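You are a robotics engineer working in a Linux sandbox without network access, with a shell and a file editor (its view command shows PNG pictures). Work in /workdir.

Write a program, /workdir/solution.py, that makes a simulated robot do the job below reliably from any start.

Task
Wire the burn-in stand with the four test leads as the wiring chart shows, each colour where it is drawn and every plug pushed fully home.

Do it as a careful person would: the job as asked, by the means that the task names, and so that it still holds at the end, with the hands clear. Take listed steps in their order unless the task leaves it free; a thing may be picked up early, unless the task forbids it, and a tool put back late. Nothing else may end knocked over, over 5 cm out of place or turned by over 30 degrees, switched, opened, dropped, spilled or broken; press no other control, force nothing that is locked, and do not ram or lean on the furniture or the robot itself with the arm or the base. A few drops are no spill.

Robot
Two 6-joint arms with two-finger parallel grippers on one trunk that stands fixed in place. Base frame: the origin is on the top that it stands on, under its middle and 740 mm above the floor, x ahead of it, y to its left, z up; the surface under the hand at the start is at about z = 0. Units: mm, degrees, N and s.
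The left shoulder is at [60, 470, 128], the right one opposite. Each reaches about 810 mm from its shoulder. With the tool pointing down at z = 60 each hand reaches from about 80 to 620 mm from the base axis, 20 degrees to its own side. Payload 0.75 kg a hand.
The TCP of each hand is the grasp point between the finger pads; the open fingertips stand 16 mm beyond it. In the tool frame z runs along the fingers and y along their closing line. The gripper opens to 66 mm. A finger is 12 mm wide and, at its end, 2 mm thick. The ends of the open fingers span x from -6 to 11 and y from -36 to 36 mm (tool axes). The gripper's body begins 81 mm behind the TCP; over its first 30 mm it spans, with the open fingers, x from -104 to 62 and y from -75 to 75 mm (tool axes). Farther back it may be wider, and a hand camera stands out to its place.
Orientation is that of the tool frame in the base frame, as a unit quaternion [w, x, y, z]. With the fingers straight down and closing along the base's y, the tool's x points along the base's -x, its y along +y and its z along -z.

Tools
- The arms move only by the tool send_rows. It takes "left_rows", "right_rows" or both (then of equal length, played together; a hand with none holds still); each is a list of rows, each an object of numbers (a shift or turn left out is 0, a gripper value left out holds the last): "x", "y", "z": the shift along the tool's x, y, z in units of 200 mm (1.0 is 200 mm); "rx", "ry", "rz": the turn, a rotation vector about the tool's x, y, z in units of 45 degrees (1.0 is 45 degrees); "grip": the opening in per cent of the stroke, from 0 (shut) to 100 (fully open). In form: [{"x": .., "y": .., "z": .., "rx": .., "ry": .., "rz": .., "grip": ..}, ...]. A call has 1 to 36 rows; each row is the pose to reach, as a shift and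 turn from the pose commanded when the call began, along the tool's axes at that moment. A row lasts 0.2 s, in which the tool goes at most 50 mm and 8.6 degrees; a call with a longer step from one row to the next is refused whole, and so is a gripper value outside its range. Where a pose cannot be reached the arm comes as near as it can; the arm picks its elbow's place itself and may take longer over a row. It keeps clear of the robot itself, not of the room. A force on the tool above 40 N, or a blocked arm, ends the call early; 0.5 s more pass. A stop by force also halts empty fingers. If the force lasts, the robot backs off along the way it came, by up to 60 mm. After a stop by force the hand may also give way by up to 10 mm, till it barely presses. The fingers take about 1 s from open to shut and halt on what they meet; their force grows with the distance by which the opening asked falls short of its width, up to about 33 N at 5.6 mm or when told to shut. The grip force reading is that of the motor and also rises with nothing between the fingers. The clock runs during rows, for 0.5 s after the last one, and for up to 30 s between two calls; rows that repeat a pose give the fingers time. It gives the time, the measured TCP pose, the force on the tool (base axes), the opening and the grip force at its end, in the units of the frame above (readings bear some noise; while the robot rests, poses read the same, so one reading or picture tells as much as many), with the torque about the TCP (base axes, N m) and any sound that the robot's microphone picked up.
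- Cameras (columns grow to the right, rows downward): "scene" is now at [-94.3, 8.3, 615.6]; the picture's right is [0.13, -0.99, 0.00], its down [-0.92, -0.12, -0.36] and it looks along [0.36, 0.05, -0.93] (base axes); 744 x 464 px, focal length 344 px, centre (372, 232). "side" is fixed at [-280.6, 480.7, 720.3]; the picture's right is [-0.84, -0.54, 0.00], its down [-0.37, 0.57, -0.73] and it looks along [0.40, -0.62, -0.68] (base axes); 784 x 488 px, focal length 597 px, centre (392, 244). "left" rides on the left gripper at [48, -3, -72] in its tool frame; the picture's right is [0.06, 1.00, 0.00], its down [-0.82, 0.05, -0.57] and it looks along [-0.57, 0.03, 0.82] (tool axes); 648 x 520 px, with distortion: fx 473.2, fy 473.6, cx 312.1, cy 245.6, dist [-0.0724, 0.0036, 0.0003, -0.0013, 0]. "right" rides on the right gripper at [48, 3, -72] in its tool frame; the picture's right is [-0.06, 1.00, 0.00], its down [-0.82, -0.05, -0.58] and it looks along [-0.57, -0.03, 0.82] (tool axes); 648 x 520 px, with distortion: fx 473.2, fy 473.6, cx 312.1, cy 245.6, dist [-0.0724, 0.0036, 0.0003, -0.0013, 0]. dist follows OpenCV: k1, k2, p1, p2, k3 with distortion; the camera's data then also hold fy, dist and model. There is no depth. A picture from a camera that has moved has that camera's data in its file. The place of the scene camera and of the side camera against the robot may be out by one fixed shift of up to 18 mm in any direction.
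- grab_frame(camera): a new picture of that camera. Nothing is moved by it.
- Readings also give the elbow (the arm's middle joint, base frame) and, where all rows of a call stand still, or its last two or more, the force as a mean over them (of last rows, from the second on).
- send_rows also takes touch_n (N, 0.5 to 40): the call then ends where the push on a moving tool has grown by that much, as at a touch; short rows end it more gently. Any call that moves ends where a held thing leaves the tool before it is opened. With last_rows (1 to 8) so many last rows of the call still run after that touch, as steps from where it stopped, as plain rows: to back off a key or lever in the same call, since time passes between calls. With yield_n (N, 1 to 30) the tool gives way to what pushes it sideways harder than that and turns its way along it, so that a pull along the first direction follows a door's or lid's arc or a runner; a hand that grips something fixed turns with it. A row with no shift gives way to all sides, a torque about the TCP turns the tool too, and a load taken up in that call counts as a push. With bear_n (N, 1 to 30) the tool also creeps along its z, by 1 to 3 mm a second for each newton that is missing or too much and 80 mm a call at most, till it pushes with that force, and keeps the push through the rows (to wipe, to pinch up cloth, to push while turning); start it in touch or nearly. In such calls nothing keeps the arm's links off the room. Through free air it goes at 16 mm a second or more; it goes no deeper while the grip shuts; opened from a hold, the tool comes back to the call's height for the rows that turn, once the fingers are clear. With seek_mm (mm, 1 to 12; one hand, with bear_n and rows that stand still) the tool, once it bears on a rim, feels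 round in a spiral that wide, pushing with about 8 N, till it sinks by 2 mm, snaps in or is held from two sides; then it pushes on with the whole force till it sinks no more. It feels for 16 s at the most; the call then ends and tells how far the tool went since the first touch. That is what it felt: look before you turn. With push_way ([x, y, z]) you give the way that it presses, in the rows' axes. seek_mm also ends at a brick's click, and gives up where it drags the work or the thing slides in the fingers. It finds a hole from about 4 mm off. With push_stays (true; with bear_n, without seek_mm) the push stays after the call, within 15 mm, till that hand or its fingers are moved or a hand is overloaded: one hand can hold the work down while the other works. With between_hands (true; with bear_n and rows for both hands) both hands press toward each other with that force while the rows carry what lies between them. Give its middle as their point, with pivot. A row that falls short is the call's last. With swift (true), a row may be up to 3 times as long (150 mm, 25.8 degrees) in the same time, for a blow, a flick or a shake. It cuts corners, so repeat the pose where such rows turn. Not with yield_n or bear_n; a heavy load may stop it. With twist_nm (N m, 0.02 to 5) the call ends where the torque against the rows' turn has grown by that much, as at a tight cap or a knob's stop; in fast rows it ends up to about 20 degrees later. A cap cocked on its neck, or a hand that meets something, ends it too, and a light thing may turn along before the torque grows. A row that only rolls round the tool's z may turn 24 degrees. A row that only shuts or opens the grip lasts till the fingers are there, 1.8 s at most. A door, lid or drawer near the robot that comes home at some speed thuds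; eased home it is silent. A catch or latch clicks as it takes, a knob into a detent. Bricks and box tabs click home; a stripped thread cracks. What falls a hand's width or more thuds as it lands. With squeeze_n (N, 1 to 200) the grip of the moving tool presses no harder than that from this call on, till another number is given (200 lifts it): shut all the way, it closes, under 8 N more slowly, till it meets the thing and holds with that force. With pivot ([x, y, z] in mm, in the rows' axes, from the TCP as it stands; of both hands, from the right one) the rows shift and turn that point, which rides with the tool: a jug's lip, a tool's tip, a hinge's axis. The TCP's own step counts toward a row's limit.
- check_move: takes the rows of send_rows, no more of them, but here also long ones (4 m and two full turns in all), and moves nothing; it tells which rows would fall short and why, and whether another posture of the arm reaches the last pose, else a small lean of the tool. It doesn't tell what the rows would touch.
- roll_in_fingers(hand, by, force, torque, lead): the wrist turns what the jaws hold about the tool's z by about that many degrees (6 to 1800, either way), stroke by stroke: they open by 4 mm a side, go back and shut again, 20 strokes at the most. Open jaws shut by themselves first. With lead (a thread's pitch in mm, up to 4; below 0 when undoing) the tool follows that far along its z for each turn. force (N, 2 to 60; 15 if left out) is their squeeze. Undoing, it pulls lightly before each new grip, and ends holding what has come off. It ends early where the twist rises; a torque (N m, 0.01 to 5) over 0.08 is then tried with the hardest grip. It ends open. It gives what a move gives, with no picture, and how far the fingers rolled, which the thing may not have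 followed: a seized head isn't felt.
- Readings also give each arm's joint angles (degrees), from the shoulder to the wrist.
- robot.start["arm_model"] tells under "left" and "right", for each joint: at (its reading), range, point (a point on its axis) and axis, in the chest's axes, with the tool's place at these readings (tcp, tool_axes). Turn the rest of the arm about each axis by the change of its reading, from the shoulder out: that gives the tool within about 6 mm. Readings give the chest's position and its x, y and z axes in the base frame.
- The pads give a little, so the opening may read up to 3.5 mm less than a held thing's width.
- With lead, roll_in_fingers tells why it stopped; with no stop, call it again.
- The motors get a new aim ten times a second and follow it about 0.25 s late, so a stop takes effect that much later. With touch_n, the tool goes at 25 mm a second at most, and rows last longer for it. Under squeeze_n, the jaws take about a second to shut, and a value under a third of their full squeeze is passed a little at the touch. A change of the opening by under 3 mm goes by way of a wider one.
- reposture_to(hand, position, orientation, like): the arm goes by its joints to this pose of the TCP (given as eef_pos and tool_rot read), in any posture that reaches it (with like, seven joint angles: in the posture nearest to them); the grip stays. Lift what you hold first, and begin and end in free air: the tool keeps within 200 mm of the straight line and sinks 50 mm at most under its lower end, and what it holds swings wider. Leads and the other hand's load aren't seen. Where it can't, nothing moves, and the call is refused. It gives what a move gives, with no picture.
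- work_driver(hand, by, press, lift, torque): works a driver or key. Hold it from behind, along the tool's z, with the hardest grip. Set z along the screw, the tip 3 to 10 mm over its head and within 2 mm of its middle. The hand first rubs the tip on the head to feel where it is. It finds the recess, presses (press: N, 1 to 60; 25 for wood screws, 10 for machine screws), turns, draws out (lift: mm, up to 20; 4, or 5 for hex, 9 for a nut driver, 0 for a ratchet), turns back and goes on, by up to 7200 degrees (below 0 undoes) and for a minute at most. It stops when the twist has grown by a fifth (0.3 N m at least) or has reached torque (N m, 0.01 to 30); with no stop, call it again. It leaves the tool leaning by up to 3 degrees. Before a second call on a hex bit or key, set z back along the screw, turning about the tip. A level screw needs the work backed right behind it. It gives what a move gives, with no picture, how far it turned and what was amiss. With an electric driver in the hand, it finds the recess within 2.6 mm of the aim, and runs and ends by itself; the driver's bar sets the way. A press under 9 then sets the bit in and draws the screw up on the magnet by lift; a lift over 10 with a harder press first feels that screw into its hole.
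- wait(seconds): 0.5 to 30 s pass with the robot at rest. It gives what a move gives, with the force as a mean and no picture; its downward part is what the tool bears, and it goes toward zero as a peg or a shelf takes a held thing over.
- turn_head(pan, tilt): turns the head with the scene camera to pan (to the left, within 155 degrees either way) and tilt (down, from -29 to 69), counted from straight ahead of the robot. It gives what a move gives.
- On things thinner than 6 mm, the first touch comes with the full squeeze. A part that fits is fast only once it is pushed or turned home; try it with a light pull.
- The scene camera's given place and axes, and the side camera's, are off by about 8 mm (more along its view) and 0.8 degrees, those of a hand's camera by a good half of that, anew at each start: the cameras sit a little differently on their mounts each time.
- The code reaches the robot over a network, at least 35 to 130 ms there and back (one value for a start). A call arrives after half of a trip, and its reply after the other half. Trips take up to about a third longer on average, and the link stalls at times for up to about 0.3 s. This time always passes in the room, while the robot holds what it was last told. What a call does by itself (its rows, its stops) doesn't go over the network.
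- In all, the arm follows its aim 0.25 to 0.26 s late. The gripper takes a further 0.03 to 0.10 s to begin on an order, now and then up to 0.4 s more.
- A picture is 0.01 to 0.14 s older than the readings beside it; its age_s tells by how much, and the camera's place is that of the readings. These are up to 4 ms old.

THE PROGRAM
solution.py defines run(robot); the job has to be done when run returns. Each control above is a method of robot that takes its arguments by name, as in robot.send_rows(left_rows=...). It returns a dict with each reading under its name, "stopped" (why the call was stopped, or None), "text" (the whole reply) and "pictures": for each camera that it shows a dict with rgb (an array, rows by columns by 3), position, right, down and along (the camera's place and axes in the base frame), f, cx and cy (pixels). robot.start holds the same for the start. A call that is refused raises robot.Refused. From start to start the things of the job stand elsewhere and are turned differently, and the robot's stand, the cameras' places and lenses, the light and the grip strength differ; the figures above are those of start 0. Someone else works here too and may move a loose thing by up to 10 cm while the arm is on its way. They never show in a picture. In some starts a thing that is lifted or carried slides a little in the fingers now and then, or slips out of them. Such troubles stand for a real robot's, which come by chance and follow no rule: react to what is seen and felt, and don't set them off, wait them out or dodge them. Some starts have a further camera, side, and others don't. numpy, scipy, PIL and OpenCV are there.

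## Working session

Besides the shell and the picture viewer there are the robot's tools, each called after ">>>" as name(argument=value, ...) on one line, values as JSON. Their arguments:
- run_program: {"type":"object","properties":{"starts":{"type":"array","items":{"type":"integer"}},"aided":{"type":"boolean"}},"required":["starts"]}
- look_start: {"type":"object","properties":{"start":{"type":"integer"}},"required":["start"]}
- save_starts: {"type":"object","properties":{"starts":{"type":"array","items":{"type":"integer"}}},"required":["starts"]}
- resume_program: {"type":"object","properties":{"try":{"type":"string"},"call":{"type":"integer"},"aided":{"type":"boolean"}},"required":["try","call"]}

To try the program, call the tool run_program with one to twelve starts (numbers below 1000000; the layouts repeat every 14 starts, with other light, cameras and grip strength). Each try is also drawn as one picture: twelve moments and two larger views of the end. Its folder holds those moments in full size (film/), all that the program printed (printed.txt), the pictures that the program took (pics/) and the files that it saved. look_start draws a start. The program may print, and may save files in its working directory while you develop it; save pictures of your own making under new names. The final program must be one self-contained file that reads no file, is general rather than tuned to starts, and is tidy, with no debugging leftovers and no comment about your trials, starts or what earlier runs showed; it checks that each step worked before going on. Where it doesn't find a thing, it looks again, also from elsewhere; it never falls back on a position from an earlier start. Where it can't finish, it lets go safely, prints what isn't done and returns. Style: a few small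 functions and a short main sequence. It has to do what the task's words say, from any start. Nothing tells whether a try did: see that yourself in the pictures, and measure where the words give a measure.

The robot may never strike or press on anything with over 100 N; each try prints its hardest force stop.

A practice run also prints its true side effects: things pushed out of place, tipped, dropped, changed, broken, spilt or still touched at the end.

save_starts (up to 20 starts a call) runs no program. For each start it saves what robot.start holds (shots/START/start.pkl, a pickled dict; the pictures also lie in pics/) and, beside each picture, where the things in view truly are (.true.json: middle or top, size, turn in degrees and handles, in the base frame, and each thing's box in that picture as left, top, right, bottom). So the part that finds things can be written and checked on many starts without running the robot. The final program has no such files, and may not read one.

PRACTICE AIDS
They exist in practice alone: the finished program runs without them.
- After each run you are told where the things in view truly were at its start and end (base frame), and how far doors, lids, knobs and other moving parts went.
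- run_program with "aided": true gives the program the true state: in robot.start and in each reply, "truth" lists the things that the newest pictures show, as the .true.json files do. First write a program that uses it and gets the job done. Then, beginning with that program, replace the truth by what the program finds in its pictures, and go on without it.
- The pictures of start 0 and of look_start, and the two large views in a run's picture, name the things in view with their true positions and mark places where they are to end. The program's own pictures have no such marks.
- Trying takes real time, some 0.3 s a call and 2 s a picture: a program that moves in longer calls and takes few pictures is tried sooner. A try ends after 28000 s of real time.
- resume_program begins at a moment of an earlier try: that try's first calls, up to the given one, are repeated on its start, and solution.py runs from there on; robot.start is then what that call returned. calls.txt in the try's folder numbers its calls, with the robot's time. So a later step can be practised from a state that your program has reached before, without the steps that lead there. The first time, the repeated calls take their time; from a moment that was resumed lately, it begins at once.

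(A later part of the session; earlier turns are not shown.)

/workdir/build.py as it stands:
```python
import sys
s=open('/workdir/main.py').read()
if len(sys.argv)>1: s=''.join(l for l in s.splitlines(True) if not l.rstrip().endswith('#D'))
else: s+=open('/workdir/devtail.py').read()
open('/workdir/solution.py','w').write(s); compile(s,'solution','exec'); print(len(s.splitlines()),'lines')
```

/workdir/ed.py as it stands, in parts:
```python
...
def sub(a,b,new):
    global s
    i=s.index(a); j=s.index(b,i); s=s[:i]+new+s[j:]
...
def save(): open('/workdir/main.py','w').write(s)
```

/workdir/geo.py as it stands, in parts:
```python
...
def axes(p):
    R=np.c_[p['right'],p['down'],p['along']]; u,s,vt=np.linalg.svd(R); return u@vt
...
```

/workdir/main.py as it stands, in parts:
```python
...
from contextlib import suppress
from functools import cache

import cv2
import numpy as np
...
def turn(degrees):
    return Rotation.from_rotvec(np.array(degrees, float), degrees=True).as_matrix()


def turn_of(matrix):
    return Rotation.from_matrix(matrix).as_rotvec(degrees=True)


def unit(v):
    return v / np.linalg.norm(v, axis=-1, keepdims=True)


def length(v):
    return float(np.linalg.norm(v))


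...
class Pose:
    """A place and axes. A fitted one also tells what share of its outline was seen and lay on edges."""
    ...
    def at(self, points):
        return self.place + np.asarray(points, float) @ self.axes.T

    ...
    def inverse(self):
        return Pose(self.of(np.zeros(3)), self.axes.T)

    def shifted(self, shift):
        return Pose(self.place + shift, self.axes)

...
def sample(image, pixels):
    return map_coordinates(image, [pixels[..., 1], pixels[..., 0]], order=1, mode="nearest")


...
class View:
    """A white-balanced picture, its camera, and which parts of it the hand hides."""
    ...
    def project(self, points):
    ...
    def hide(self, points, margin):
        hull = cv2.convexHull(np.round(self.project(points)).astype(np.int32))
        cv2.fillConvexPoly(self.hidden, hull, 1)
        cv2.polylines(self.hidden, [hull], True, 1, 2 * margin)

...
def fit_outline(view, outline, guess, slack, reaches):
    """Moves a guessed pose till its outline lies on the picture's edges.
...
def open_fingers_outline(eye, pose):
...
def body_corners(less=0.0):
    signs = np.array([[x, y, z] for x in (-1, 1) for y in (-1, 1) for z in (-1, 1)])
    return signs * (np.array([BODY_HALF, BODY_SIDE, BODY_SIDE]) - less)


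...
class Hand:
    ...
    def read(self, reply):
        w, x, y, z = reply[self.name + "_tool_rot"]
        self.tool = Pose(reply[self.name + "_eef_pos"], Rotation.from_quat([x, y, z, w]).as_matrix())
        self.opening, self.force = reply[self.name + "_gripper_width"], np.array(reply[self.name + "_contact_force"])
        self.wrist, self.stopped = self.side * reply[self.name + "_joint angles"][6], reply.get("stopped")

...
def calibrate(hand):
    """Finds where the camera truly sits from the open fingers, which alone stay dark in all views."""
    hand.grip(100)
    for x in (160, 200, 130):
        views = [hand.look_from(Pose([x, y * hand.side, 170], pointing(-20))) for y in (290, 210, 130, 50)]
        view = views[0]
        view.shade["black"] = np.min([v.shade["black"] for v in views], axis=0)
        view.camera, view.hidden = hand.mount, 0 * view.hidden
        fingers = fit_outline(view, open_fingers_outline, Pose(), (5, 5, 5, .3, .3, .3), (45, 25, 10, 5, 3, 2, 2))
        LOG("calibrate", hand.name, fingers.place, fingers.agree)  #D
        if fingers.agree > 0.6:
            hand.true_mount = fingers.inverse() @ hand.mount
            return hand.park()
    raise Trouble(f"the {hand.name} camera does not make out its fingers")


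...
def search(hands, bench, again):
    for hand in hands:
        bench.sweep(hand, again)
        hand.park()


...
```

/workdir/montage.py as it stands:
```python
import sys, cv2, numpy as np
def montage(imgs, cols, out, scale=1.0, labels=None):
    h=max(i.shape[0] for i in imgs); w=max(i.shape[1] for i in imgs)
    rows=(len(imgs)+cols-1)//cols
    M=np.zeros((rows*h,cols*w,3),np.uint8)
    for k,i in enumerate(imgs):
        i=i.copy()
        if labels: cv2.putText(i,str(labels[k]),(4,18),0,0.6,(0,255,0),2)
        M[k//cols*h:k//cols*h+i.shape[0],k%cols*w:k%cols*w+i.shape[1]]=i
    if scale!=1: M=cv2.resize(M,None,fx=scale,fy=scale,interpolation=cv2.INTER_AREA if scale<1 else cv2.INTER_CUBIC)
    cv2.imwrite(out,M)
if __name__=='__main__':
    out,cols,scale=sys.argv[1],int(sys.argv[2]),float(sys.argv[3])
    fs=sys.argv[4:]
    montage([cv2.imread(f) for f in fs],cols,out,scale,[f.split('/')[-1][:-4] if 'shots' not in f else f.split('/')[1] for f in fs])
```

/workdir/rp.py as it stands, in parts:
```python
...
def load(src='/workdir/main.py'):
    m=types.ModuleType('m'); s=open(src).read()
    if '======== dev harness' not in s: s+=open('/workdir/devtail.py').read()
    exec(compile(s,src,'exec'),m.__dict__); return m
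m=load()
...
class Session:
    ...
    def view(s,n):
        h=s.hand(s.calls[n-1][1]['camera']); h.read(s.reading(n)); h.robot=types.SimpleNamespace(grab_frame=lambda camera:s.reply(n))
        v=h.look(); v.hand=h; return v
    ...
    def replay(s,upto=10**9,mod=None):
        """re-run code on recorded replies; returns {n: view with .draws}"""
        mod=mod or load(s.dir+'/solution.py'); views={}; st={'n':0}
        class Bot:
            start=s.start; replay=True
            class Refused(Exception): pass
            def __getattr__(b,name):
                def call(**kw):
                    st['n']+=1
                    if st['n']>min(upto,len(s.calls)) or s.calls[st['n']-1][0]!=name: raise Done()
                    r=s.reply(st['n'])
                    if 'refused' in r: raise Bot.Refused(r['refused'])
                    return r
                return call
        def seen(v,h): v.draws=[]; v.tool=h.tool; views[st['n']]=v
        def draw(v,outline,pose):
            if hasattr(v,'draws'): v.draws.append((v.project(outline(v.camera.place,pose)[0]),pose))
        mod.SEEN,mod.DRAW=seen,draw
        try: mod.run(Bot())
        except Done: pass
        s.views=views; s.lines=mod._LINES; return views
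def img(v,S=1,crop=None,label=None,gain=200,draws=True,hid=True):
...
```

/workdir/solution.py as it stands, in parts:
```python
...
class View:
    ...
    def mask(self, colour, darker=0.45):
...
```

View /workdir/v/a.png

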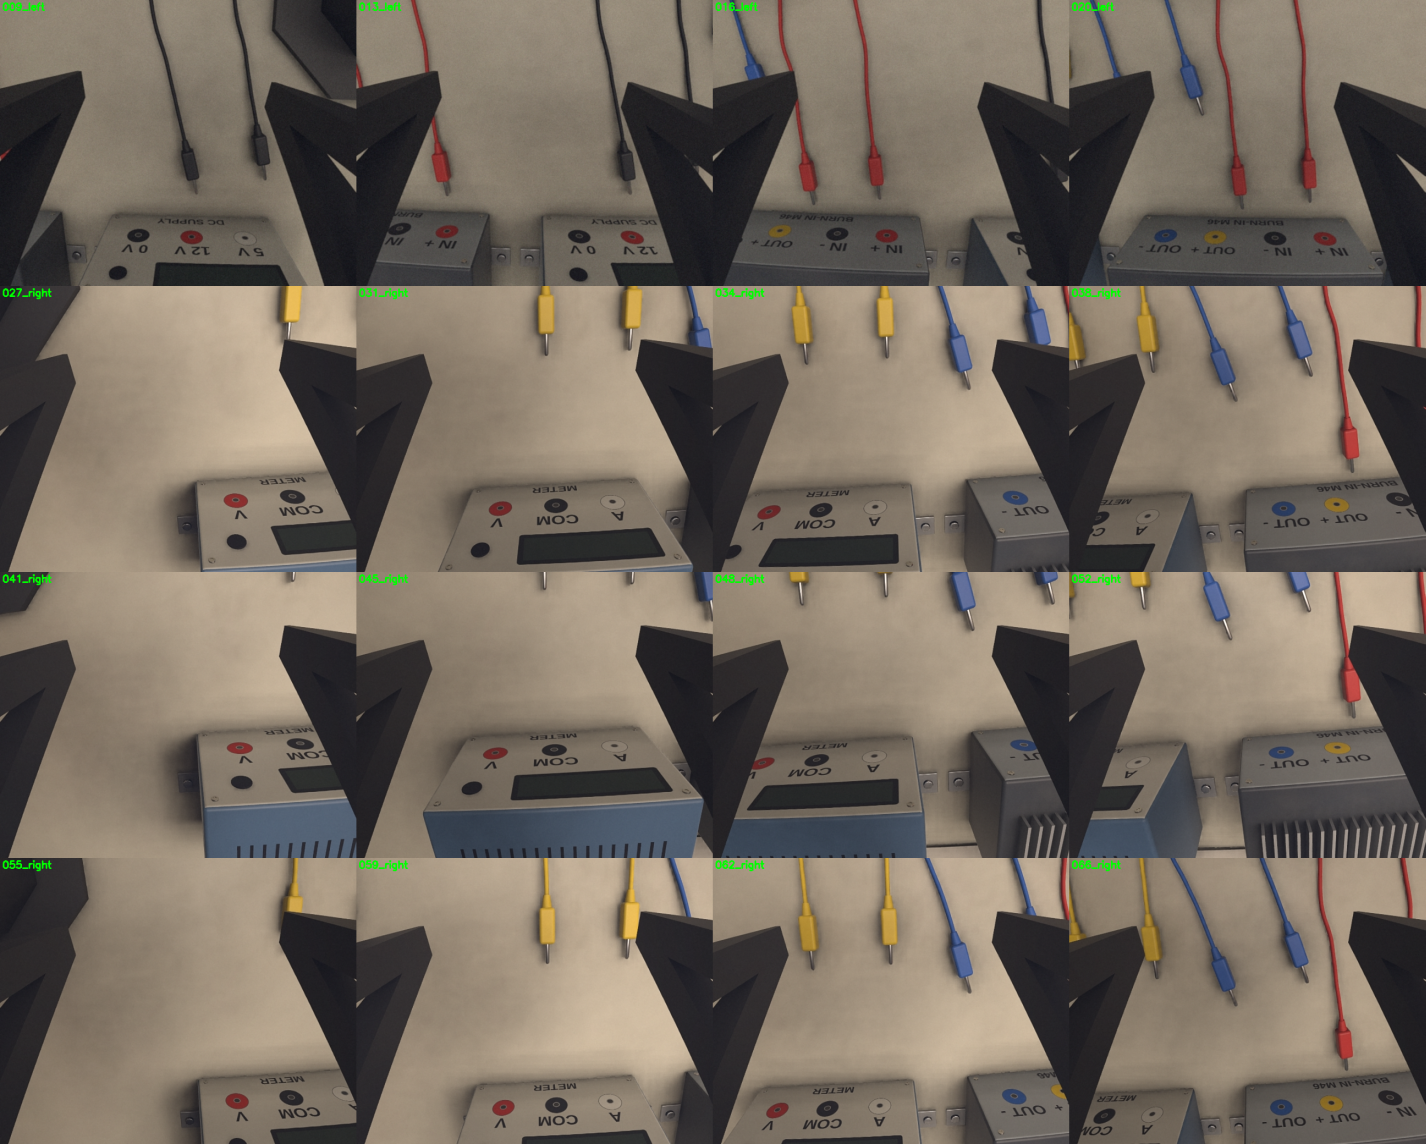

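```bash
cd /workdir && cat > t50.py <<'E'
import json,glob,cv2,numpy as np,sys,pickle
from rp import m,img
from montage import montage
from scipy.spatial.transform import Rotation
def pic(f):
    d=json.load(open(f[:-4]+'.json')); d['rgb']=cv2.imread(f)[:,:,::-1].copy(); return d
run=sys.argv[1]; name=sys.argv[2]
fs=sorted(glob.glob(f'runs/{run}/pics/*_{name}.png'),key=lambda f:int(f.split('/')[-1].split('_')[0]))
print(open(f'runs/{run}/calls.txt').read()[:600])
st=pickle.load(open('shots/0/start.pkl','rb'))
import types
h=m.Hand(types.SimpleNamespace(start=st),name)
ims=[]
for k in range(3):
    vs=[m.View(pic(f)) for f in fs[1+4*k:5+4*k]]
    v=vs[0]; v.shade['black']=np.min([q.shade['black'] for q in vs],axis=0); v.camera=h.mount
    v.draws=[]
    for reaches in ((45,),(45,25),(45,25,10),(45,25,10,5,3,2,2),(60,45,25,10,5,3,2,2)):
        f=m.fit_outline(v,m.open_fingers_outline,m.Pose(),(5,5,5,.3,.3,.3),reaches)
        print(k,reaches,f.place,m.turn_of(f.axes),f.agree,f.seen)
    f=m.fit_outline(v,m.open_fingers_outline,m.Pose(),(5,5,5,.3,.3,.3),(45,25,10,5,3,2,2))
    v.draws=[(v.project(m.open_fingers_outline(v.camera.place,p)[0]),p) for p in (m.Pose(agree=1),f)]
    v.rgb=np.repeat(-v.shade['black'][:,:,None],3,2)
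    ims.append(img(v,2,(0,250,648,450)))
montage(ims,1,'v/a.png')
E
python3 t50.py 036_start209 right
```

```text
1 1.9 s send_rows
2 2.9 s send_rows
3 4.2 s send_rows
4 5.3 s send_rows
5 6.3 s send_rows
6 8.6 s send_rows
7 9.6 s send_rows
8 9.8 s grab_frame
9 11.2 s send_rows
10 12.3 s send_rows
11 12.5 s grab_frame
12 14.0 s send_rows
13 15.0 s send_rows
14 15.1 s grab_frame
15 16.6 s send_rows
16 17.7 s send_rows
17 17.8 s grab_frame
18 21.3 s send_rows
19 22.3 s send_rows
20 23.4 s send_rows
21 25.7 s send_rows
22 26.8 s send_rows
23 26.9 s grab_frame
24 28.4 s send_rows
25 29.5 s send_rows
26 29.6 s grab_frame
27 31.1 s send_rows
28 32.1 s send_rows
29 32.3 s grab_frame
30 33.8 s send_rows
31 34.9 s 
0 (45,) [  8.5   0.4 -18.8] [-2.4  0.6  3.8] 0.06944444444444445 1.0
0 (45, 25) [  8.9   2.4 -14.9] [-2.3  1.3  7. ] 0.125 1.0
0 (45, 25, 10) [  8.6   1.2 -12.8] [-2.9 -0.   5.4] 0.16666666666666666 1.0
0 (45, 25, 10, 5, 3, 2, 2) [ 13.7   2.3 -10.9] [-0.2 -0.   0.3] 0.5416666666666666 1.0
0 (60, 45, 25, 10, 5, 3, 2, 2) [ 14.7   2.6 -10.7] [ 0.2  0.2 -0.2] 0.8333333333333334 1.0
1 (45,) [  4.8  -0.8 -18.2] [-3.7  0.9  5.4] 0.027777777777777776 1.0
1 (45, 25) [ 6.5 -2.9 -5.6] [-0.5 -0.3  0.5] 0.16666666666666666 1.0
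1 (45, 25, 10) [ 8.2 -2.5 -3.6] [-0. -0.  0.] 0.19444444444444445 1.0
1 (45, 25, 10, 5, 3, 2, 2) [ 8.8 -2.6  0.7] [0.1 0.  0. ] 0.375 1.0
1 (60, 45, 25, 10, 5, 3, 2, 2) [ 14.7   2.6 -10.8] [ 0.1  0.2 -0.2] 0.8333333333333334 1.0
2 (45,) [ 7.  -3.2 -5.9] [ 0.  -0.4  0.8] 0.19444444444444445 1.0
2 (45, 25) [ 6.9 -2.3 -0.7] [-0.2  0.7  3.7] 0.2222222222222222 1.0
2 (45, 25, 10) [ 7.5 -2.8 -0. ] [-0.6  0.   1.1] 0.3472222222222222 1.0
2 (45, 25, 10, 5, 3, 2, 2) [ 8.3 -3.1  1.8] [0.1 0.  0. ] 0.4166666666666667 1.0
2 (60, 45, 25, 10, 5, 3, 2, 2) [ 14.7   2.6 -10.7] [ 0.2  0.2 -0.2] 0.8333333333333334 1.0
```

View /workdir/v/a.png

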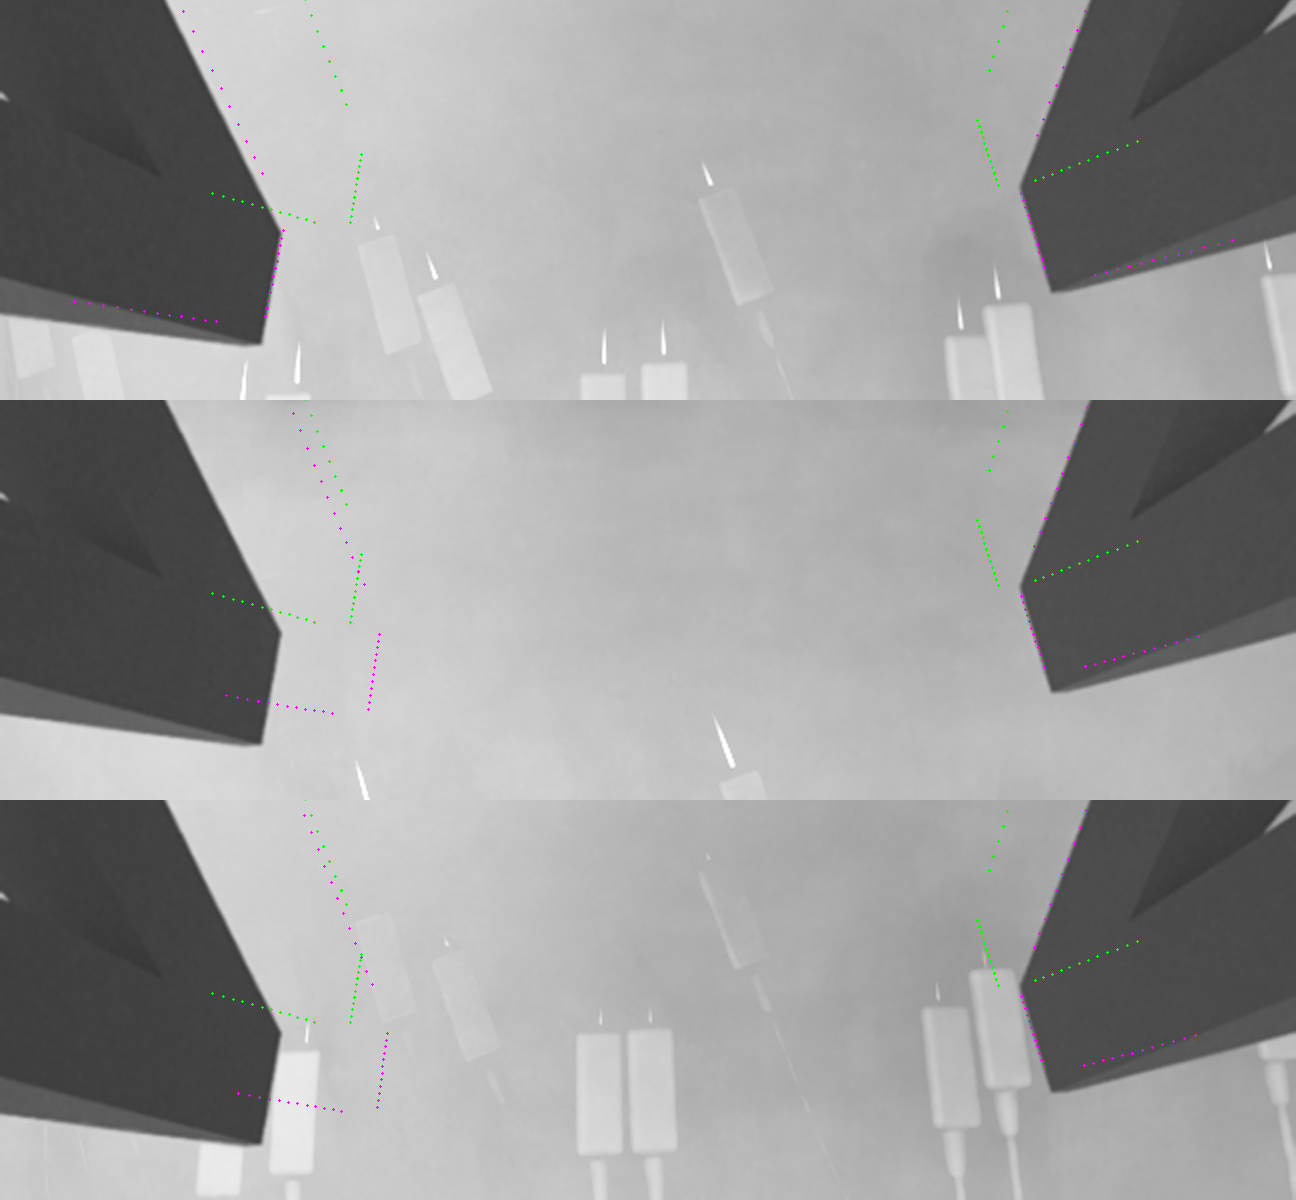

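>>> save_starts(starts=[209])

```text
shots/209: start.pkl, pics/000_scene.true.json, pics/000_right.true.json, pics/000_left.true.json, pics/000_side.true.json
```

```bash
cd /workdir && grep -h "calibrate" runs/02[89]*/log.txt runs/03[0-4]*/log.txt | awk '{$1="";print}' | sort -u | head -90
```

```text
 calibrate left [-0.2 -1.2 -3.0] 0.97
 calibrate left [-0.2 0.8 0.0] 0.99
 calibrate left [-0.3 -1.5 -1.2] 0.99
 calibrate left [-0.4 -3.1 -1.5] 0.85
 calibrate left [-0.8 -1.2 -0.1] 0.89
 calibrate left [-1.0 -6.9 4.0] 0.99
 calibrate left [-1.1 -1.0 1.5] 0.99
 calibrate left [-1.4 -0.7 2.4] 1.00
 calibrate left [-1.4 4.4 4.3] 1.00
 calibrate left [-2.2 -1.4 3.9] 0.96
 calibrate left [0.2 2.6 8.7] 1.00
 calibrate left [0.4 -6.8 1.5] 0.96
 calibrate left [0.9 0.8 -10.3] 0.82
 calibrate left [2.0 2.8 0.2] 0.99
 calibrate left [2.7 -1.8 0.5] 0.92
 calibrate left [2.9 -4.8 2.0] 0.96
 calibrate left [3.0 -2.4 1.7] 0.99
 calibrate left [3.4 1.7 1.9] 0.99
 calibrate left [3.7 -3.7 2.8] 1.00
 calibrate left [3.7 1.8 -9.1] 0.93
 calibrate left [3.9 -0.6 0.3] 0.99
 calibrate left [4.0 -3.4 -5.8] 0.85
 calibrate left [4.5 1.8 -2.2] 0.92
 calibrate left [4.8 1.3 -7.8] 0.89
 calibrate left [4.9 2.9 -0.9] 0.97
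 calibrate left [5.0 1.3 0.2] 0.94
 calibrate left [6.1 -1.7 -8.2] 0.92
 calibrate left [6.1 4.0 -7.7] 0.93
 calibrate left [6.6 -0.1 5.7] 0.97
 calibrate left [7.2 -2.9 -3.9] 0.99
 calibrate left [7.4 0.5 -0.5] 1.00
 calibrate left [7.7 -0.4 -11.2] 0.92
 calibrate left [8.0 -5.2 -7.1] 0.85
 calibrate left [8.3 0.3 -9.6] 0.89
 calibrate right [-1.2 2.2 3.3] 0.99
 calibrate right [-1.9 4.4 3.9] 0.96
 calibrate right [-2.5 3.0 0.6] 0.97
 calibrate right [-2.6 1.2 1.1] 0.94
 calibrate right [-3.1 0.6 7.4] 0.99
 calibrate right [-4.2 -1.3 10.2] 1.00
 calibrate right [-4.3 1.0 6.7] 1.00
 calibrate right [-5.1 5.5 1.8] 1.00
 calibrate right [-7.0 3.3 4.2] 0.89
 calibrate right [-7.1 -1.4 2.8] 0.97
 calibrate right [0.2 -1.3 7.6] 0.99
 calibrate right [0.3 -1.8 7.4] 1.00
 calibrate right [0.5 0.8 8.3] 1.00
 calibrate right [0.6 -0.2 -3.8] 0.90
 calibrate right [0.6 0.2 -0.6] 0.82
 calibrate right [1.0 -0.3 5.2] 0.94
 calibrate right [1.3 1.9 -0.8] 0.86
 calibrate right [11.4 -0.3 -4.5] 0.97
 calibrate right [2.3 -1.4 6.4] 0.99
 calibrate right [2.3 -4.4 -2.1] 0.96
 calibrate right [2.3 4.6 5.3] 0.99
 calibrate right [3.0 -0.3 1.6] 0.97
 calibrate right [4.7 -3.0 -9.8] 0.83
 calibrate right [6.0 -2.4 -6.9] 0.93
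 calibrate right [6.0 2.5 -3.7] 0.94
 calibrate right [6.1 3.8 -3.8] 0.88
 calibrate right [6.5 2.4 -2.6] 0.99
 calibrate right [6.9 2.3 -6.1] 0.90
 calibrate right [7.1 3.0 -1.9] 0.93
 calibrate right [7.2 -2.4 -1.1] 0.90
 calibrate right [7.3 -2.2 2.7] 1.00
 calibrate right [7.6 1.6 -1.1] 0.85
 calibrate right [8.3 -2.0 -0.2] 0.97
 calibrate right [9.7 -0.4 -5.0] 1.00
```

```bash
cd /workdir && cat > t51.py <<'E'
import json,glob,cv2,numpy as np,sys,pickle,types,time,itertools
from rp import m,img
def pic(f):
    d=json.load(open(f[:-4]+'.json')); d['rgb']=cv2.imread(f)[:,:,::-1].copy(); return d
st=pickle.load(open('shots/0/start.pkl','rb')); s2=pickle.load(open('shots/209/start.pkl','rb'))
for n in ('left','right'):
    a,b=(m.Hand(types.SimpleNamespace(start=s),n).mount for s in (st,s2)); print(n,a.place,b.place,m.turn_of(a.axes.T@b.axes))
rng=np.random.default_rng(0)
def fit(v):
    G=[m.Pose(s) for s in itertools.product((-10,0,10),repeat=3)]
    return max((m.fit_outline(v,m.open_fingers_outline,g,(5,5,5,.3,.3,.3),(40,25,10,5,3,2,2)) for g in G),key=lambda f:f.agree)
for run in sorted(glob.glob('runs/036_*')+glob.glob('runs/033_*')):
  for name in ('left','right'):
    fs=sorted(glob.glob(f'{run}/pics/*_{name}.png'),key=lambda f:int(f.split('/')[-1].split('_')[0]))
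    h=m.Hand(types.SimpleNamespace(start=st),name)
    vs=[m.View(pic(f)) for f in fs[1:5]]
    v=vs[0]; v.shade['black']=np.min([q.shade['black'] for q in vs],axis=0); v.camera=h.mount
    old=m.fit_outline(v,m.open_fingers_outline,m.Pose(),(5,5,5,.3,.3,.3),(45,25,10,5,3,2,2))
    t=time.time(); f=fit(v); t=time.time()-t
    true=f.inverse()@h.mount; errs=[]
    for k in range(3):
        v.camera=true.shifted(m.unit(rng.normal(size=3))*22)
        g=fit(v); errs.append(m.length((g.inverse()@v.camera).place-true.place))
    print(run[5:],name,old.place,round(old.agree,2),'|',f.place,round(f.agree,2),np.array(errs),round(t,1))
E
python3 t51.py
```

```text
left [ 47.5  -2.9 -72.3] [ 47.6  -3.1 -71.9] [-0.2 -0.  -0.3]
right [ 47.2   3.2 -71.1] [ 47.5   2.3 -71. ] [-0.2 -0.  -0.2]
033_start168 left [  8.4  -0.8 -11.4] 0.83 | [  8.4  -0.8 -11.4] 0.86 [0.1 0.2 0.1] 0.2
033_start168 right [ 7.4 -2.7  2.3] 1.0 | [ 7.4 -2.7  2.3] 1.0 [0.1 0.1 0.1] 0.2
033_start170 left [-1.8 -1.3  3.9] 0.99 | [-1.8 -1.3  3.9] 0.99 [0.1 0.3 0.2] 0.2
033_start170 right [-3.5 -0.7 10.1] 1.0 | [-3.5 -0.7 10.1] 1.0 [0.1 0.1 0.1] 0.2
033_start171 left [-0.2 -6.5  4.1] 0.99 | [-0.2 -6.6  4.1] 0.99 [0.3 0.3 0.3] 0.2
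033_start171 right [3.  5.1 5. ] 0.99 | [3.  5.1 5. ] 0.99 [0.2 0.2 0.2] 0.2
033_start172 left [-0.2 -2.5 -1.1] 0.86 | [-0.  -2.7 -1.5] 0.9 [0.5 0.5 0.5] 0.2
033_start172 right [-7.   4.5  4. ] 0.86 | [-7.   4.5  3.9] 1.0 [0.2 0.1 0.1] 0.2
033_start173 left [ 5.4  0.7 -0. ] 0.94 | [5.3 0.7 0. ] 1.0 [0.2 0.2 0.2] 0.2
033_start173 right [ 0.8 -0.7 -4.1] 0.93 | [ 0.7 -0.6 -3.8] 0.97 [0.3 0.4 0.4] 0.2
033_start174 left [3.  2.  1.6] 0.99 | [3.  2.  1.6] 1.0 [0.1 0.1 0. ] 0.2
033_start174 right [ 5.4 -1.6 -7.1] 0.94 | [ 5.4 -1.6 -7.1] 0.96 [0.1 0.1 0.2] 0.2
033_start175 left [-0.7  4.3  4.3] 0.99 | [-0.7  4.3  4.3] 1.0 [0.1 0.1 0.1] 0.2
033_start175 right [ 2.9 -4.3 -2.5] 0.96 | [ 2.9 -4.3 -2.5] 0.97 [0.1 0.1 0.1] 0.2
033_start176 left [5.6 0.1 5.2] 0.97 | [5.6 0.1 5.2] 0.99 [0.2 0.3 0.2] 0.2
033_start176 right [ 6.6 -1.8 -1.4] 0.93 | [ 6.6 -1.8 -1.4] 0.96 [0.3 0.3 0.3] 0.2
033_start179 left [ 0.7 -7.2  1.3] 0.99 | [ 0.7 -7.2  1.3] 0.99 [0.3 0.3 0.3] 0.2
033_start179 right [ 9.4 -0.8 -5.1] 1.0 | [ 9.4 -0.8 -5.1] 1.0 [ 0.1  0.1 21. ] 0.2
033_start180 left [-0.6 -1.3 -2.9] 0.94 | [-0.6 -1.3 -2.9] 0.96 [0.1 0.1 0. ] 0.2
033_start180 right [-2.6  4.3  3.9] 0.96 | [-2.6  4.3  3.9] 0.97 [0.2 0.2 0.2] 0.2
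033_start181 left [-0.2  1.2 -0. ] 0.99 | [-0.2  1.2  0. ] 0.99 [0.2 0.2 0.2] 0.2
033_start181 right [1.  0.5 5.1] 0.99 | [1.2 0.7 4.5] 1.0 [0.6 0.9 0.6] 0.2
033_start187 left [ 5.4  2.3 -0.9] 0.99 | [ 5.4  2.3 -0.9] 1.0 [0.3 0.3 0.3] 0.2
033_start187 right [ 6.8  2.1 -6.2] 0.88 | [ 6.8  2.2 -6.2] 0.88 [0.1 0.1 0.1] 0.2
036_start200 left [ 0.1 -2.   4.1] 0.99 | [ 0.1 -2.   4.1] 1.0 [0.1 0.1 0.1] 0.2
036_start200 right [ 4.7 -3.8  7.7] 1.0 | [ 4.7 -3.8  7.7] 1.0 [0.3 0.2 0.2] 0.2
036_start201 left [  3.7   1.6 -10.7] 0.86 | [  3.7   1.6 -10.7] 0.96 [0.2 0.2 0.3] 0.2
036_start201 right [6.3 2.6 1. ] 1.0 | [6.3 2.6 1. ] 1.0 [ 0.1 11.1  2. ] 0.2
036_start202 left [10.2 -9.5 -5. ] 0.65 | [ 9.7 -9.1 -3.6] 1.0 [0.4 0.4 0.4] 0.2
036_start202 right [2.8 2.1 3.2] 1.0 | [2.8 2.1 3.2] 1.0 [0.1 0.2 0.1] 0.2
036_start203 left [1.5 2.1 2.3] 1.0 | [1.5 2.1 2.4] 1.0 [0.2 0.2 0.2] 0.2
036_start203 right [ 3.1  1.1 -5.7] 0.86 | [ 3.1  1.1 -5.7] 0.88 [0.2 0.2 0.2] 0.2
036_start204 left [2.9 1.3 0.5] 0.99 | [2.9 1.3 0.5] 0.99 [0.1 0.2 0. ] 0.2
036_start204 right [ 6.9 -6.5 -4.8] 0.92 | [ 6.9 -6.5 -4.8] 0.92 [0.1 0.1 0.1] 0.2
036_start205 left [ 8.  -3.6 -2.8] 0.96 | [ 8.  -3.6 -2.8] 1.0 [0.1 0.1 0.1] 0.2
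036_start205 right [5.3 1.7 5.1] 0.97 | [5.3 1.7 5.1] 1.0 [0.2 0.2 2. ] 0.2
036_start206 left [  4.5   0.6 -10.9] 0.85 | [  4.4   0.6 -10.8] 0.94 [0.2 0.2 0.2] 0.2
036_start206 right [ 6.3 -0.9  0.3] 0.99 | [ 6.3 -0.9  0.3] 0.99 [0.1 0.  0. ] 0.2
036_start207 left [ 9.8 -3.8 -4.7] 1.0 | [ 9.8 -3.8 -4.7] 1.0 [0.2 3.4 0.2] 0.2
036_start207 right [-2.  -2.   3.9] 0.97 | [-2.  -2.   3.9] 1.0 [0.1 0.1 0.2] 0.2
036_start208 left [-2.2 -6.3  5.5] 0.93 | [-2.2 -6.3  5.5] 1.0 [0.2 0.2 0.2] 0.2
036_start208 right [-1.7  3.   7.2] 1.0 | [-1.8  3.   7.3] 1.0 [0.2 0.2 0.2] 0.2
036_start209 left [ 6.9  1.2 -3.8] 0.9 | [ 6.9  1.2 -3.7] 0.92 [0.2 0.3 0.2] 0.2
036_start209 right [ 13.7   2.3 -10.9] 0.54 | [ 14.7   2.6 -10.8] 0.86 [0.2 0.2 0.2] 0.2
036_start210 left [ 8.3 -3.1 -3.5] 0.99 | [ 8.3 -3.1 -3.6] 1.0 [0.3 0.3 0.3] 0.2
036_start210 right [ 5.2 -2.5 -1.3] 0.99 | [ 5.2 -2.5 -1.3] 0.99 [0.2 0.2 0.2] 0.2
036_start211 left [ 2.6 -1.3  4.3] 1.0 | [ 2.6 -1.3  4.3] 1.0 [0.3 0.2 0.3] 0.2
036_start211 right [ 3.7 -0.9 -4.2] 0.94 | [ 3.7 -0.9 -4.3] 0.97 [24.7  0.2  0.2] 0.2
```

```bash
cd /workdir && cp main.py main_v6.py && cat ed.py && cat > edit8.py <<'E'
from ed import *
sub('''from functools import cache
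''','''from functools import cache
from itertools import product
''')
sub('''        fingers = fit_outline(view, open_fingers_outline, Pose(), (5, 5, 5, .3, .3, .3), (45, 25, 10, 5, 3, 2, 2))
''','''        fingers = max((fit_outline(view, open_fingers_outline, Pose(shift), (5, 5, 5, .3, .3, .3), (35, 20, 10, 5, 3, 2, 2))
                       for shift in product(range(-16, 17, 8), repeat=3)), key=lambda fit: fit.agree)
''')
save()
E
python3 edit8.py && python3 build.py final && P=runs/035_start190/pics; python3 montage.py v/a.png 2 1 $P/459_right.png $P/462_left.png $P/467_left.png $P/470_left.png
```

```text
s=open('/workdir/main.py').read()
def sub(a,b,new):
    global s
    i=s.index(a); j=s.index(b,i); s=s[:i]+new+s[j:]
def rep(a,b):
    global s
    assert s.count(a)==1,(a,s.count(a)); s=s.replace(a,b)
def save(): open('/workdir/main.py','w').write(s)Traceback (most recent call last):
  File "/workdir/edit8.py", line 2, in <module>
    sub('''from functools import cache
    ~~~^^^^^^^^^^^^^^^^^^^^^^^^^^^^^^^
    ''','''from functools import cache
    ^^^^^^^^^^^^^^^^^^^^^^^^^^^^^^^^^^
    from itertools import product
    ^^^^^^^^^^^^^^^^^^^^^^^^^^^^^
    ''')
    ^^^^
TypeError: sub() missing 1 required positional argument: 'new'
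[ WARN:0@0.006] global loadsave.cpp:275 findDecoder imread_('/459_right.png'): can't open/read file: check file path/integrity
[ WARN:0@0.006] global loadsave.cpp:275 findDecoder imread_('/462_left.png'): can't open/read file: check file path/integrity
[ WARN:0@0.006] global loadsave.cpp:275 findDecoder imread_('/467_left.png'): can't open/read file: check file path/integrity
[ WARN:0@0.006] global loadsave.cpp:275 findDecoder imread_('/470_left.png'): can't open/read file: check file path/integrity
Traceback (most recent call last):
  File "/workdir/montage.py", line 15, in <module>
    montage([cv2.imread(f) for f in fs],cols,out,scale,[f.split('/')[-1][:-4] if 'shots' not in f else f.split('/')[1] for f in fs])
    ~~~~~~~^^^^^^^^^^^^^^^^^^^^^^^^^^^^^^^^^^^^^^^^^^^^^^^^^^^^^^^^^^^^^^^^^^^^^^^^^^^^^^^^^^^^^^^^^^^^^^^^^^^^^^^^^^^^^^^^^^^^^^^^^
  File "/workdir/montage.py", line 3, in montage
    h=max(i.shape[0] for i in imgs); w=max(i.shape[1] for i in imgs)
  File "/workdir/montage.py", line 3, in <genexpr>
    h=max(i.shape[0] for i in imgs); w=max(i.shape[1] for i in imgs)
          ^^^^^^^
AttributeError: 'NoneType' object has no attribute 'shape'
```

View /workdir/v/a.png

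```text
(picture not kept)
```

```bash
cd /workdir && sed -i 's/^sub(/rep(/' edit8.py && python3 edit8.py && python3 build.py final && P=runs/035_start190/pics && python3 montage.py v/b.png 2 1 $P/459_right.png $P/462_left.png $P/467_left.png $P/470_left.png
```

```text
1084 lines
```

View /workdir/v/b.png

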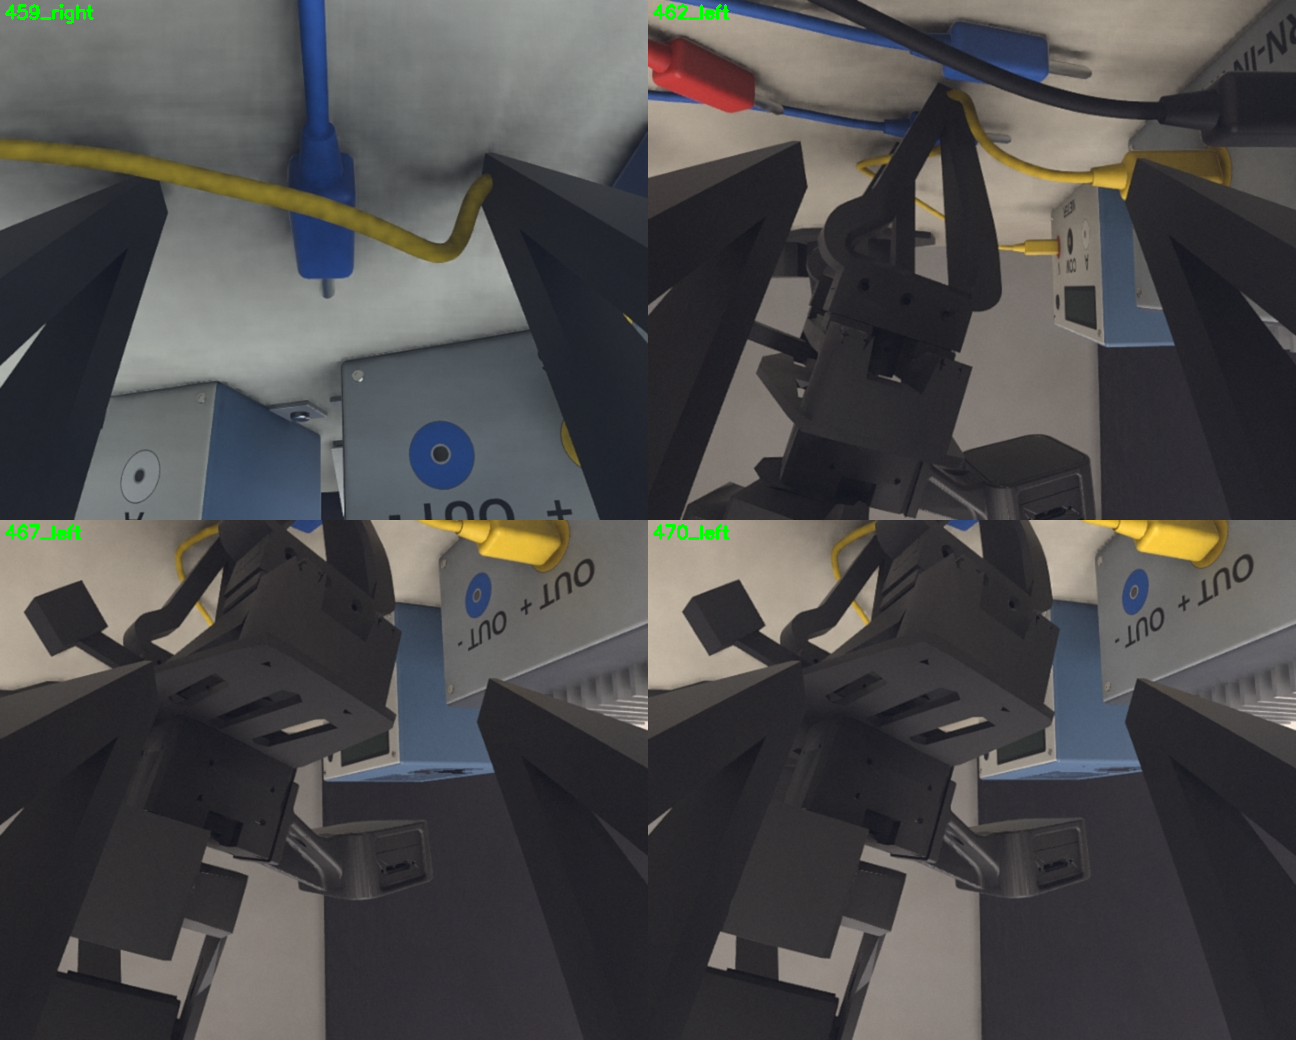

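```bash
cd /workdir && cat seg.sh; awk '$1>=395 && $1<=450' runs/034_start190/log.txt | cut -c1-170 | head -40
```

```text
#!/bin/bash
# seg.sh RUN FROM TO [width]
awk -v a=$2 -v b=$3 '$1>=a && $1<=b' runs/$1/log.txt | sed -E 's/stopped in row ([0-9]+) \([a-z]+ hand\):/r\1/; s/; the commanded pose.*//; s/the force on the tool passed its limit at/LIMIT/; s/\(the readings.*//; s/it sank and bears.*/sank/' | cut -c1-${4:-150}
 395 plug near ([196.9 -23.7 4.8] -20.00)
 400 down [0.9 2.5 8.5]
 401 down [1.4 1.6 2.1]
 403 slid [5.6 -3.5 2.5]
 404 slid [2.3 -0.7 2.6]
 405 shut 12.50
 408 shut 12.20
 409 held [4.6 -0.3 17.8] [0.3 24.2 0.3] 0.78 0.44
 409 off [-3.4 -0.3 -7.8]
 412 shut 12.30
 413 held [-2.9 -0.3 13.9] [0.2 18.3 0.2] 0.90 0.00
 413 off [1.8 -0.3 -1.4]
 416 held [-2.7 -0.7 13.3] [0.5 19.4 0.1] 0.86 0.31
 418   . {} [215.1 -49.9 78.8] F [7.2 13.9 -7.6] 2.00 () stopped in row 4 (right hand): the force on the tool passed its limit at 54 N (the readings are from after the st
 419   . {} [218.1 -54.3 76.4] F [6.7 17.4 -7.0] 2.00 () stopped in row 3 (right hand): the force on the tool passed its limit at 53 N (the readings are from after the st
 419 TROUBLE the plug has slipped out of the fingers
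 422   . {} [220.1 -55.5 107.6] F [6.2 11.7 -12.5] 40.00 () stopped in row 3 (right hand): the force on the tool passed its limit at 40 N (the readings are from after the
 424   . {} [219.7 -55.5 110.2] F [4.3 10.6 -11.5] 46.10 () stopped in row 2 (right hand): the force on the tool passed its limit at 40 N (the readings are from after the
 427   . {} [221.7 -55.8 120.9] F [3.4 8.7 -10.4] 65.90 () stopped in row 3 (right hand): the force on the tool passed its limit at 53 N (the readings are from after the 
 428   . {} [223.0 -53.5 121.6] F [4.1 7.9 -9.7] 65.90 () stopped in row 4 (right hand): the force on the tool passed its limit at 54 N (the readings are from after the s
 430   . {} [216.4 -78.4 101.2] F [4.5 8.6 -8.3] 65.90 () stopped in row 3 (right hand): the force on the tool passed its limit at 40 N (the readings are from after the s
 431   . {} [216.1 -85.3 95.9] F [4.2 11.2 -9.5] 66.10 () stopped in row 3 (right hand): the force on the tool passed its limit at 44 N (the readings are from after the s
 434   . {} [219.0 -79.8 109.1] F [3.6 12.2 -14.5] 66.10 () stopped in row 2 (right hand): the force on the tool passed its limit at 46 N (the readings are from after the
 435   . {} [215.5 -92.1 91.1] F [3.0 9.8 -7.3] 65.90 () stopped in row 3 (right hand): the force on the tool passed its limit at 47 N (the readings are from after the st
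 436 plugs {red: ([137.3 35.0 -70.6]), blu: ([215.2 -79.4 -18.2] [224.0 39.5 -17.0])}
 439   . {} [218.4 -88.5 111.3] F [2.6 11.3 -11.6] 66.10 () stopped in row 2 (right hand): the force on the tool passed its limit at 44 N (the readings are from after the
 440   . {} [220.9 -101.0 97.4] F [3.6 12.9 -8.8] 66.10 () stopped in row 3 (right hand): the force on the tool passed its limit at 44 N (the readings are from after the 
 445 === job right blue [291.8 -28.3 44.0] [224.0 39.5 -17.0] 
 450 disc [291.7 -20.7 39.5] [0.0 -1.3 0.8] 1.00 1.00
```

```bash
cd /workdir && ./seg.sh 034_start190 370 398 170; cat > t52.py <<'E'
from rp import *
S=Session('034_start190'); ns=[n for n in S.files if 375<=n<=416]; print(ns)
V=S.replay(416)
montage([img(V[n],1,None,n) for n in ns],3,'v/a.png',0.75)
E
python3 t52.py
```

```text
 374 === job right blue [297.5 -194.6 38.2] [199.1 -24.4 -21.7] 
 378 disc [293.1 -196.3 39.3] [0.0 -1.2 1.1] 1.00 1.00
 384 clutter [199.9 -23.6 -22.3] (0.09 0.00 0.00 0.20 0.08 0.00 0.00 0.03) 12
 386 grip (-2 21 0 0)
 389 plug far [199.1 -23.3 3.7] -20.36
 392 grip (-2 21 0 0)
 395 plug near ([196.9 -23.7 4.8] -20.00)
[378, 382, 389, 395, 409, 413, 416]
```

View /workdir/v/a.png

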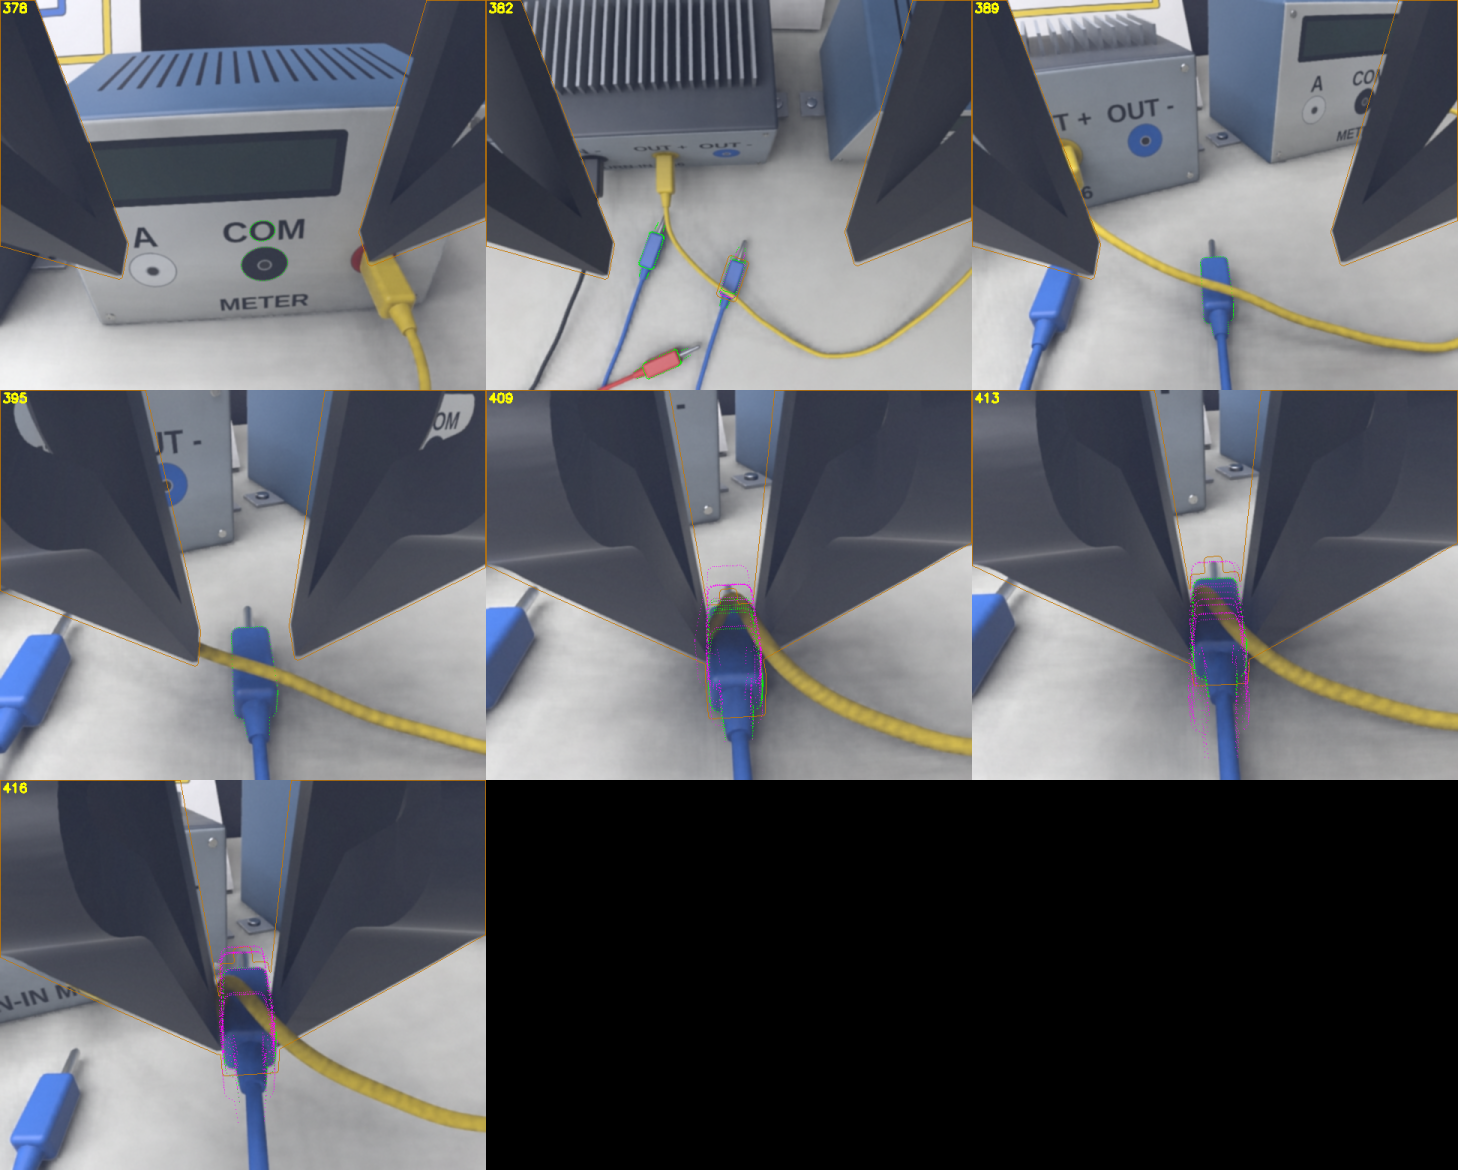

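```bash
cd /workdir && cat > t53.py <<'E'
from rp import *
import sys
out=[]
for d in sorted(sum([glob.glob(f'runs/{r}_*') for r in sys.argv[2:]],[])):
    run=d[5:]; S=Session(run); mod=load(S.dir+'/solution.py'); old=mod.clutter
    def clutter(view,colour,plug,run=run):
        r=old(view,colour,plug)
        out.append((run,colour,plug.place,plug.axes,{c:view.mask(c) for c in m.COLOURS},view.camera.place,view.camera.axes,view.lens,view.dist,cv2.imencode('.jpg',img(view,1,None,None,draws=False,hid=False))[1],r))
        return r
    mod.clutter=clutter
    S.replay(mod=mod); print(run,len(out),flush=True)
out=[o[:4]+({c:np.packbits(k) for c,k in o[4].items()},)+o[5:] for o in out]
pickle.dump(out,open(sys.argv[1],'wb'))
E
(timeout 570 python3 t53.py cl1.pkl 033 > cl1.txt 2>&1 &) ; timeout 570 python3 t53.py cl2.pkl 034 > cl2.txt 2>&1; sleep 5; cat cl1.txt cl2.txt
```

```text
033_start168 9
034_start182 8
```

```bash
cd /workdir && pkill -f t53.py; uptime; cat > t53.py <<'E'
from rp import *
import sys,re
out=[]
for d in sorted(sum([glob.glob(f'runs/{r}_*') for r in sys.argv[2:]],[])):
    run=d[5:]; S=Session(run); colour=None
    for line in open(d+'/log.txt'):
        w=line.split()
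        if len(w)>2 and w[1]=='===': colour=w[4]
        if len(w)>2 and w[1]=='clutter':
            n=int(w[0]); x,y,h=[float(a) for a in re.search(r'\[(.*?)\]',line).group(1).split()]
            k=max(q for q in S.files if q<=n); v=S.view(k); plug=m.Pose((x,y,m.BODY_SIDE),m.turn(h*m.Z))
            # top-down rectified masks around the plug, 1 mm a pixel
            v.hide(plug.at(m.body_corners()),3)
            g=np.array([[(a,b,-4) for a in range(-110,61)] for b in range(-45,46)]); px=v.project(plug.at(g))
            masks={c:m.sample(v.mask(c).astype(np.float32),px) for c in m.COLOURS}
            rgb=np.stack([m.sample(v.rgb[:,:,i],px) for i in range(3)],-1)
            out.append((run,n,colour,int(w[-1]),masks,np.clip(rgb*200,0,255).astype(np.uint8)))
    print(run,len(out),flush=True)
pickle.dump(out,open(sys.argv[1],'wb'))
E
time OMP_NUM_THREADS=1 OPENBLAS_NUM_THREADS=1 timeout 550 python3 t53.py cl.pkl 030 033 034 | tail -3
```

```text
 08:19:45 up 14:24,  0 users,  load average: 2.79, 3.10, 1.80
034_start190 254
034_start192 262
034_start195 271
real	0m33.502s
user	0m32.368s
sys	0m0.868s
```

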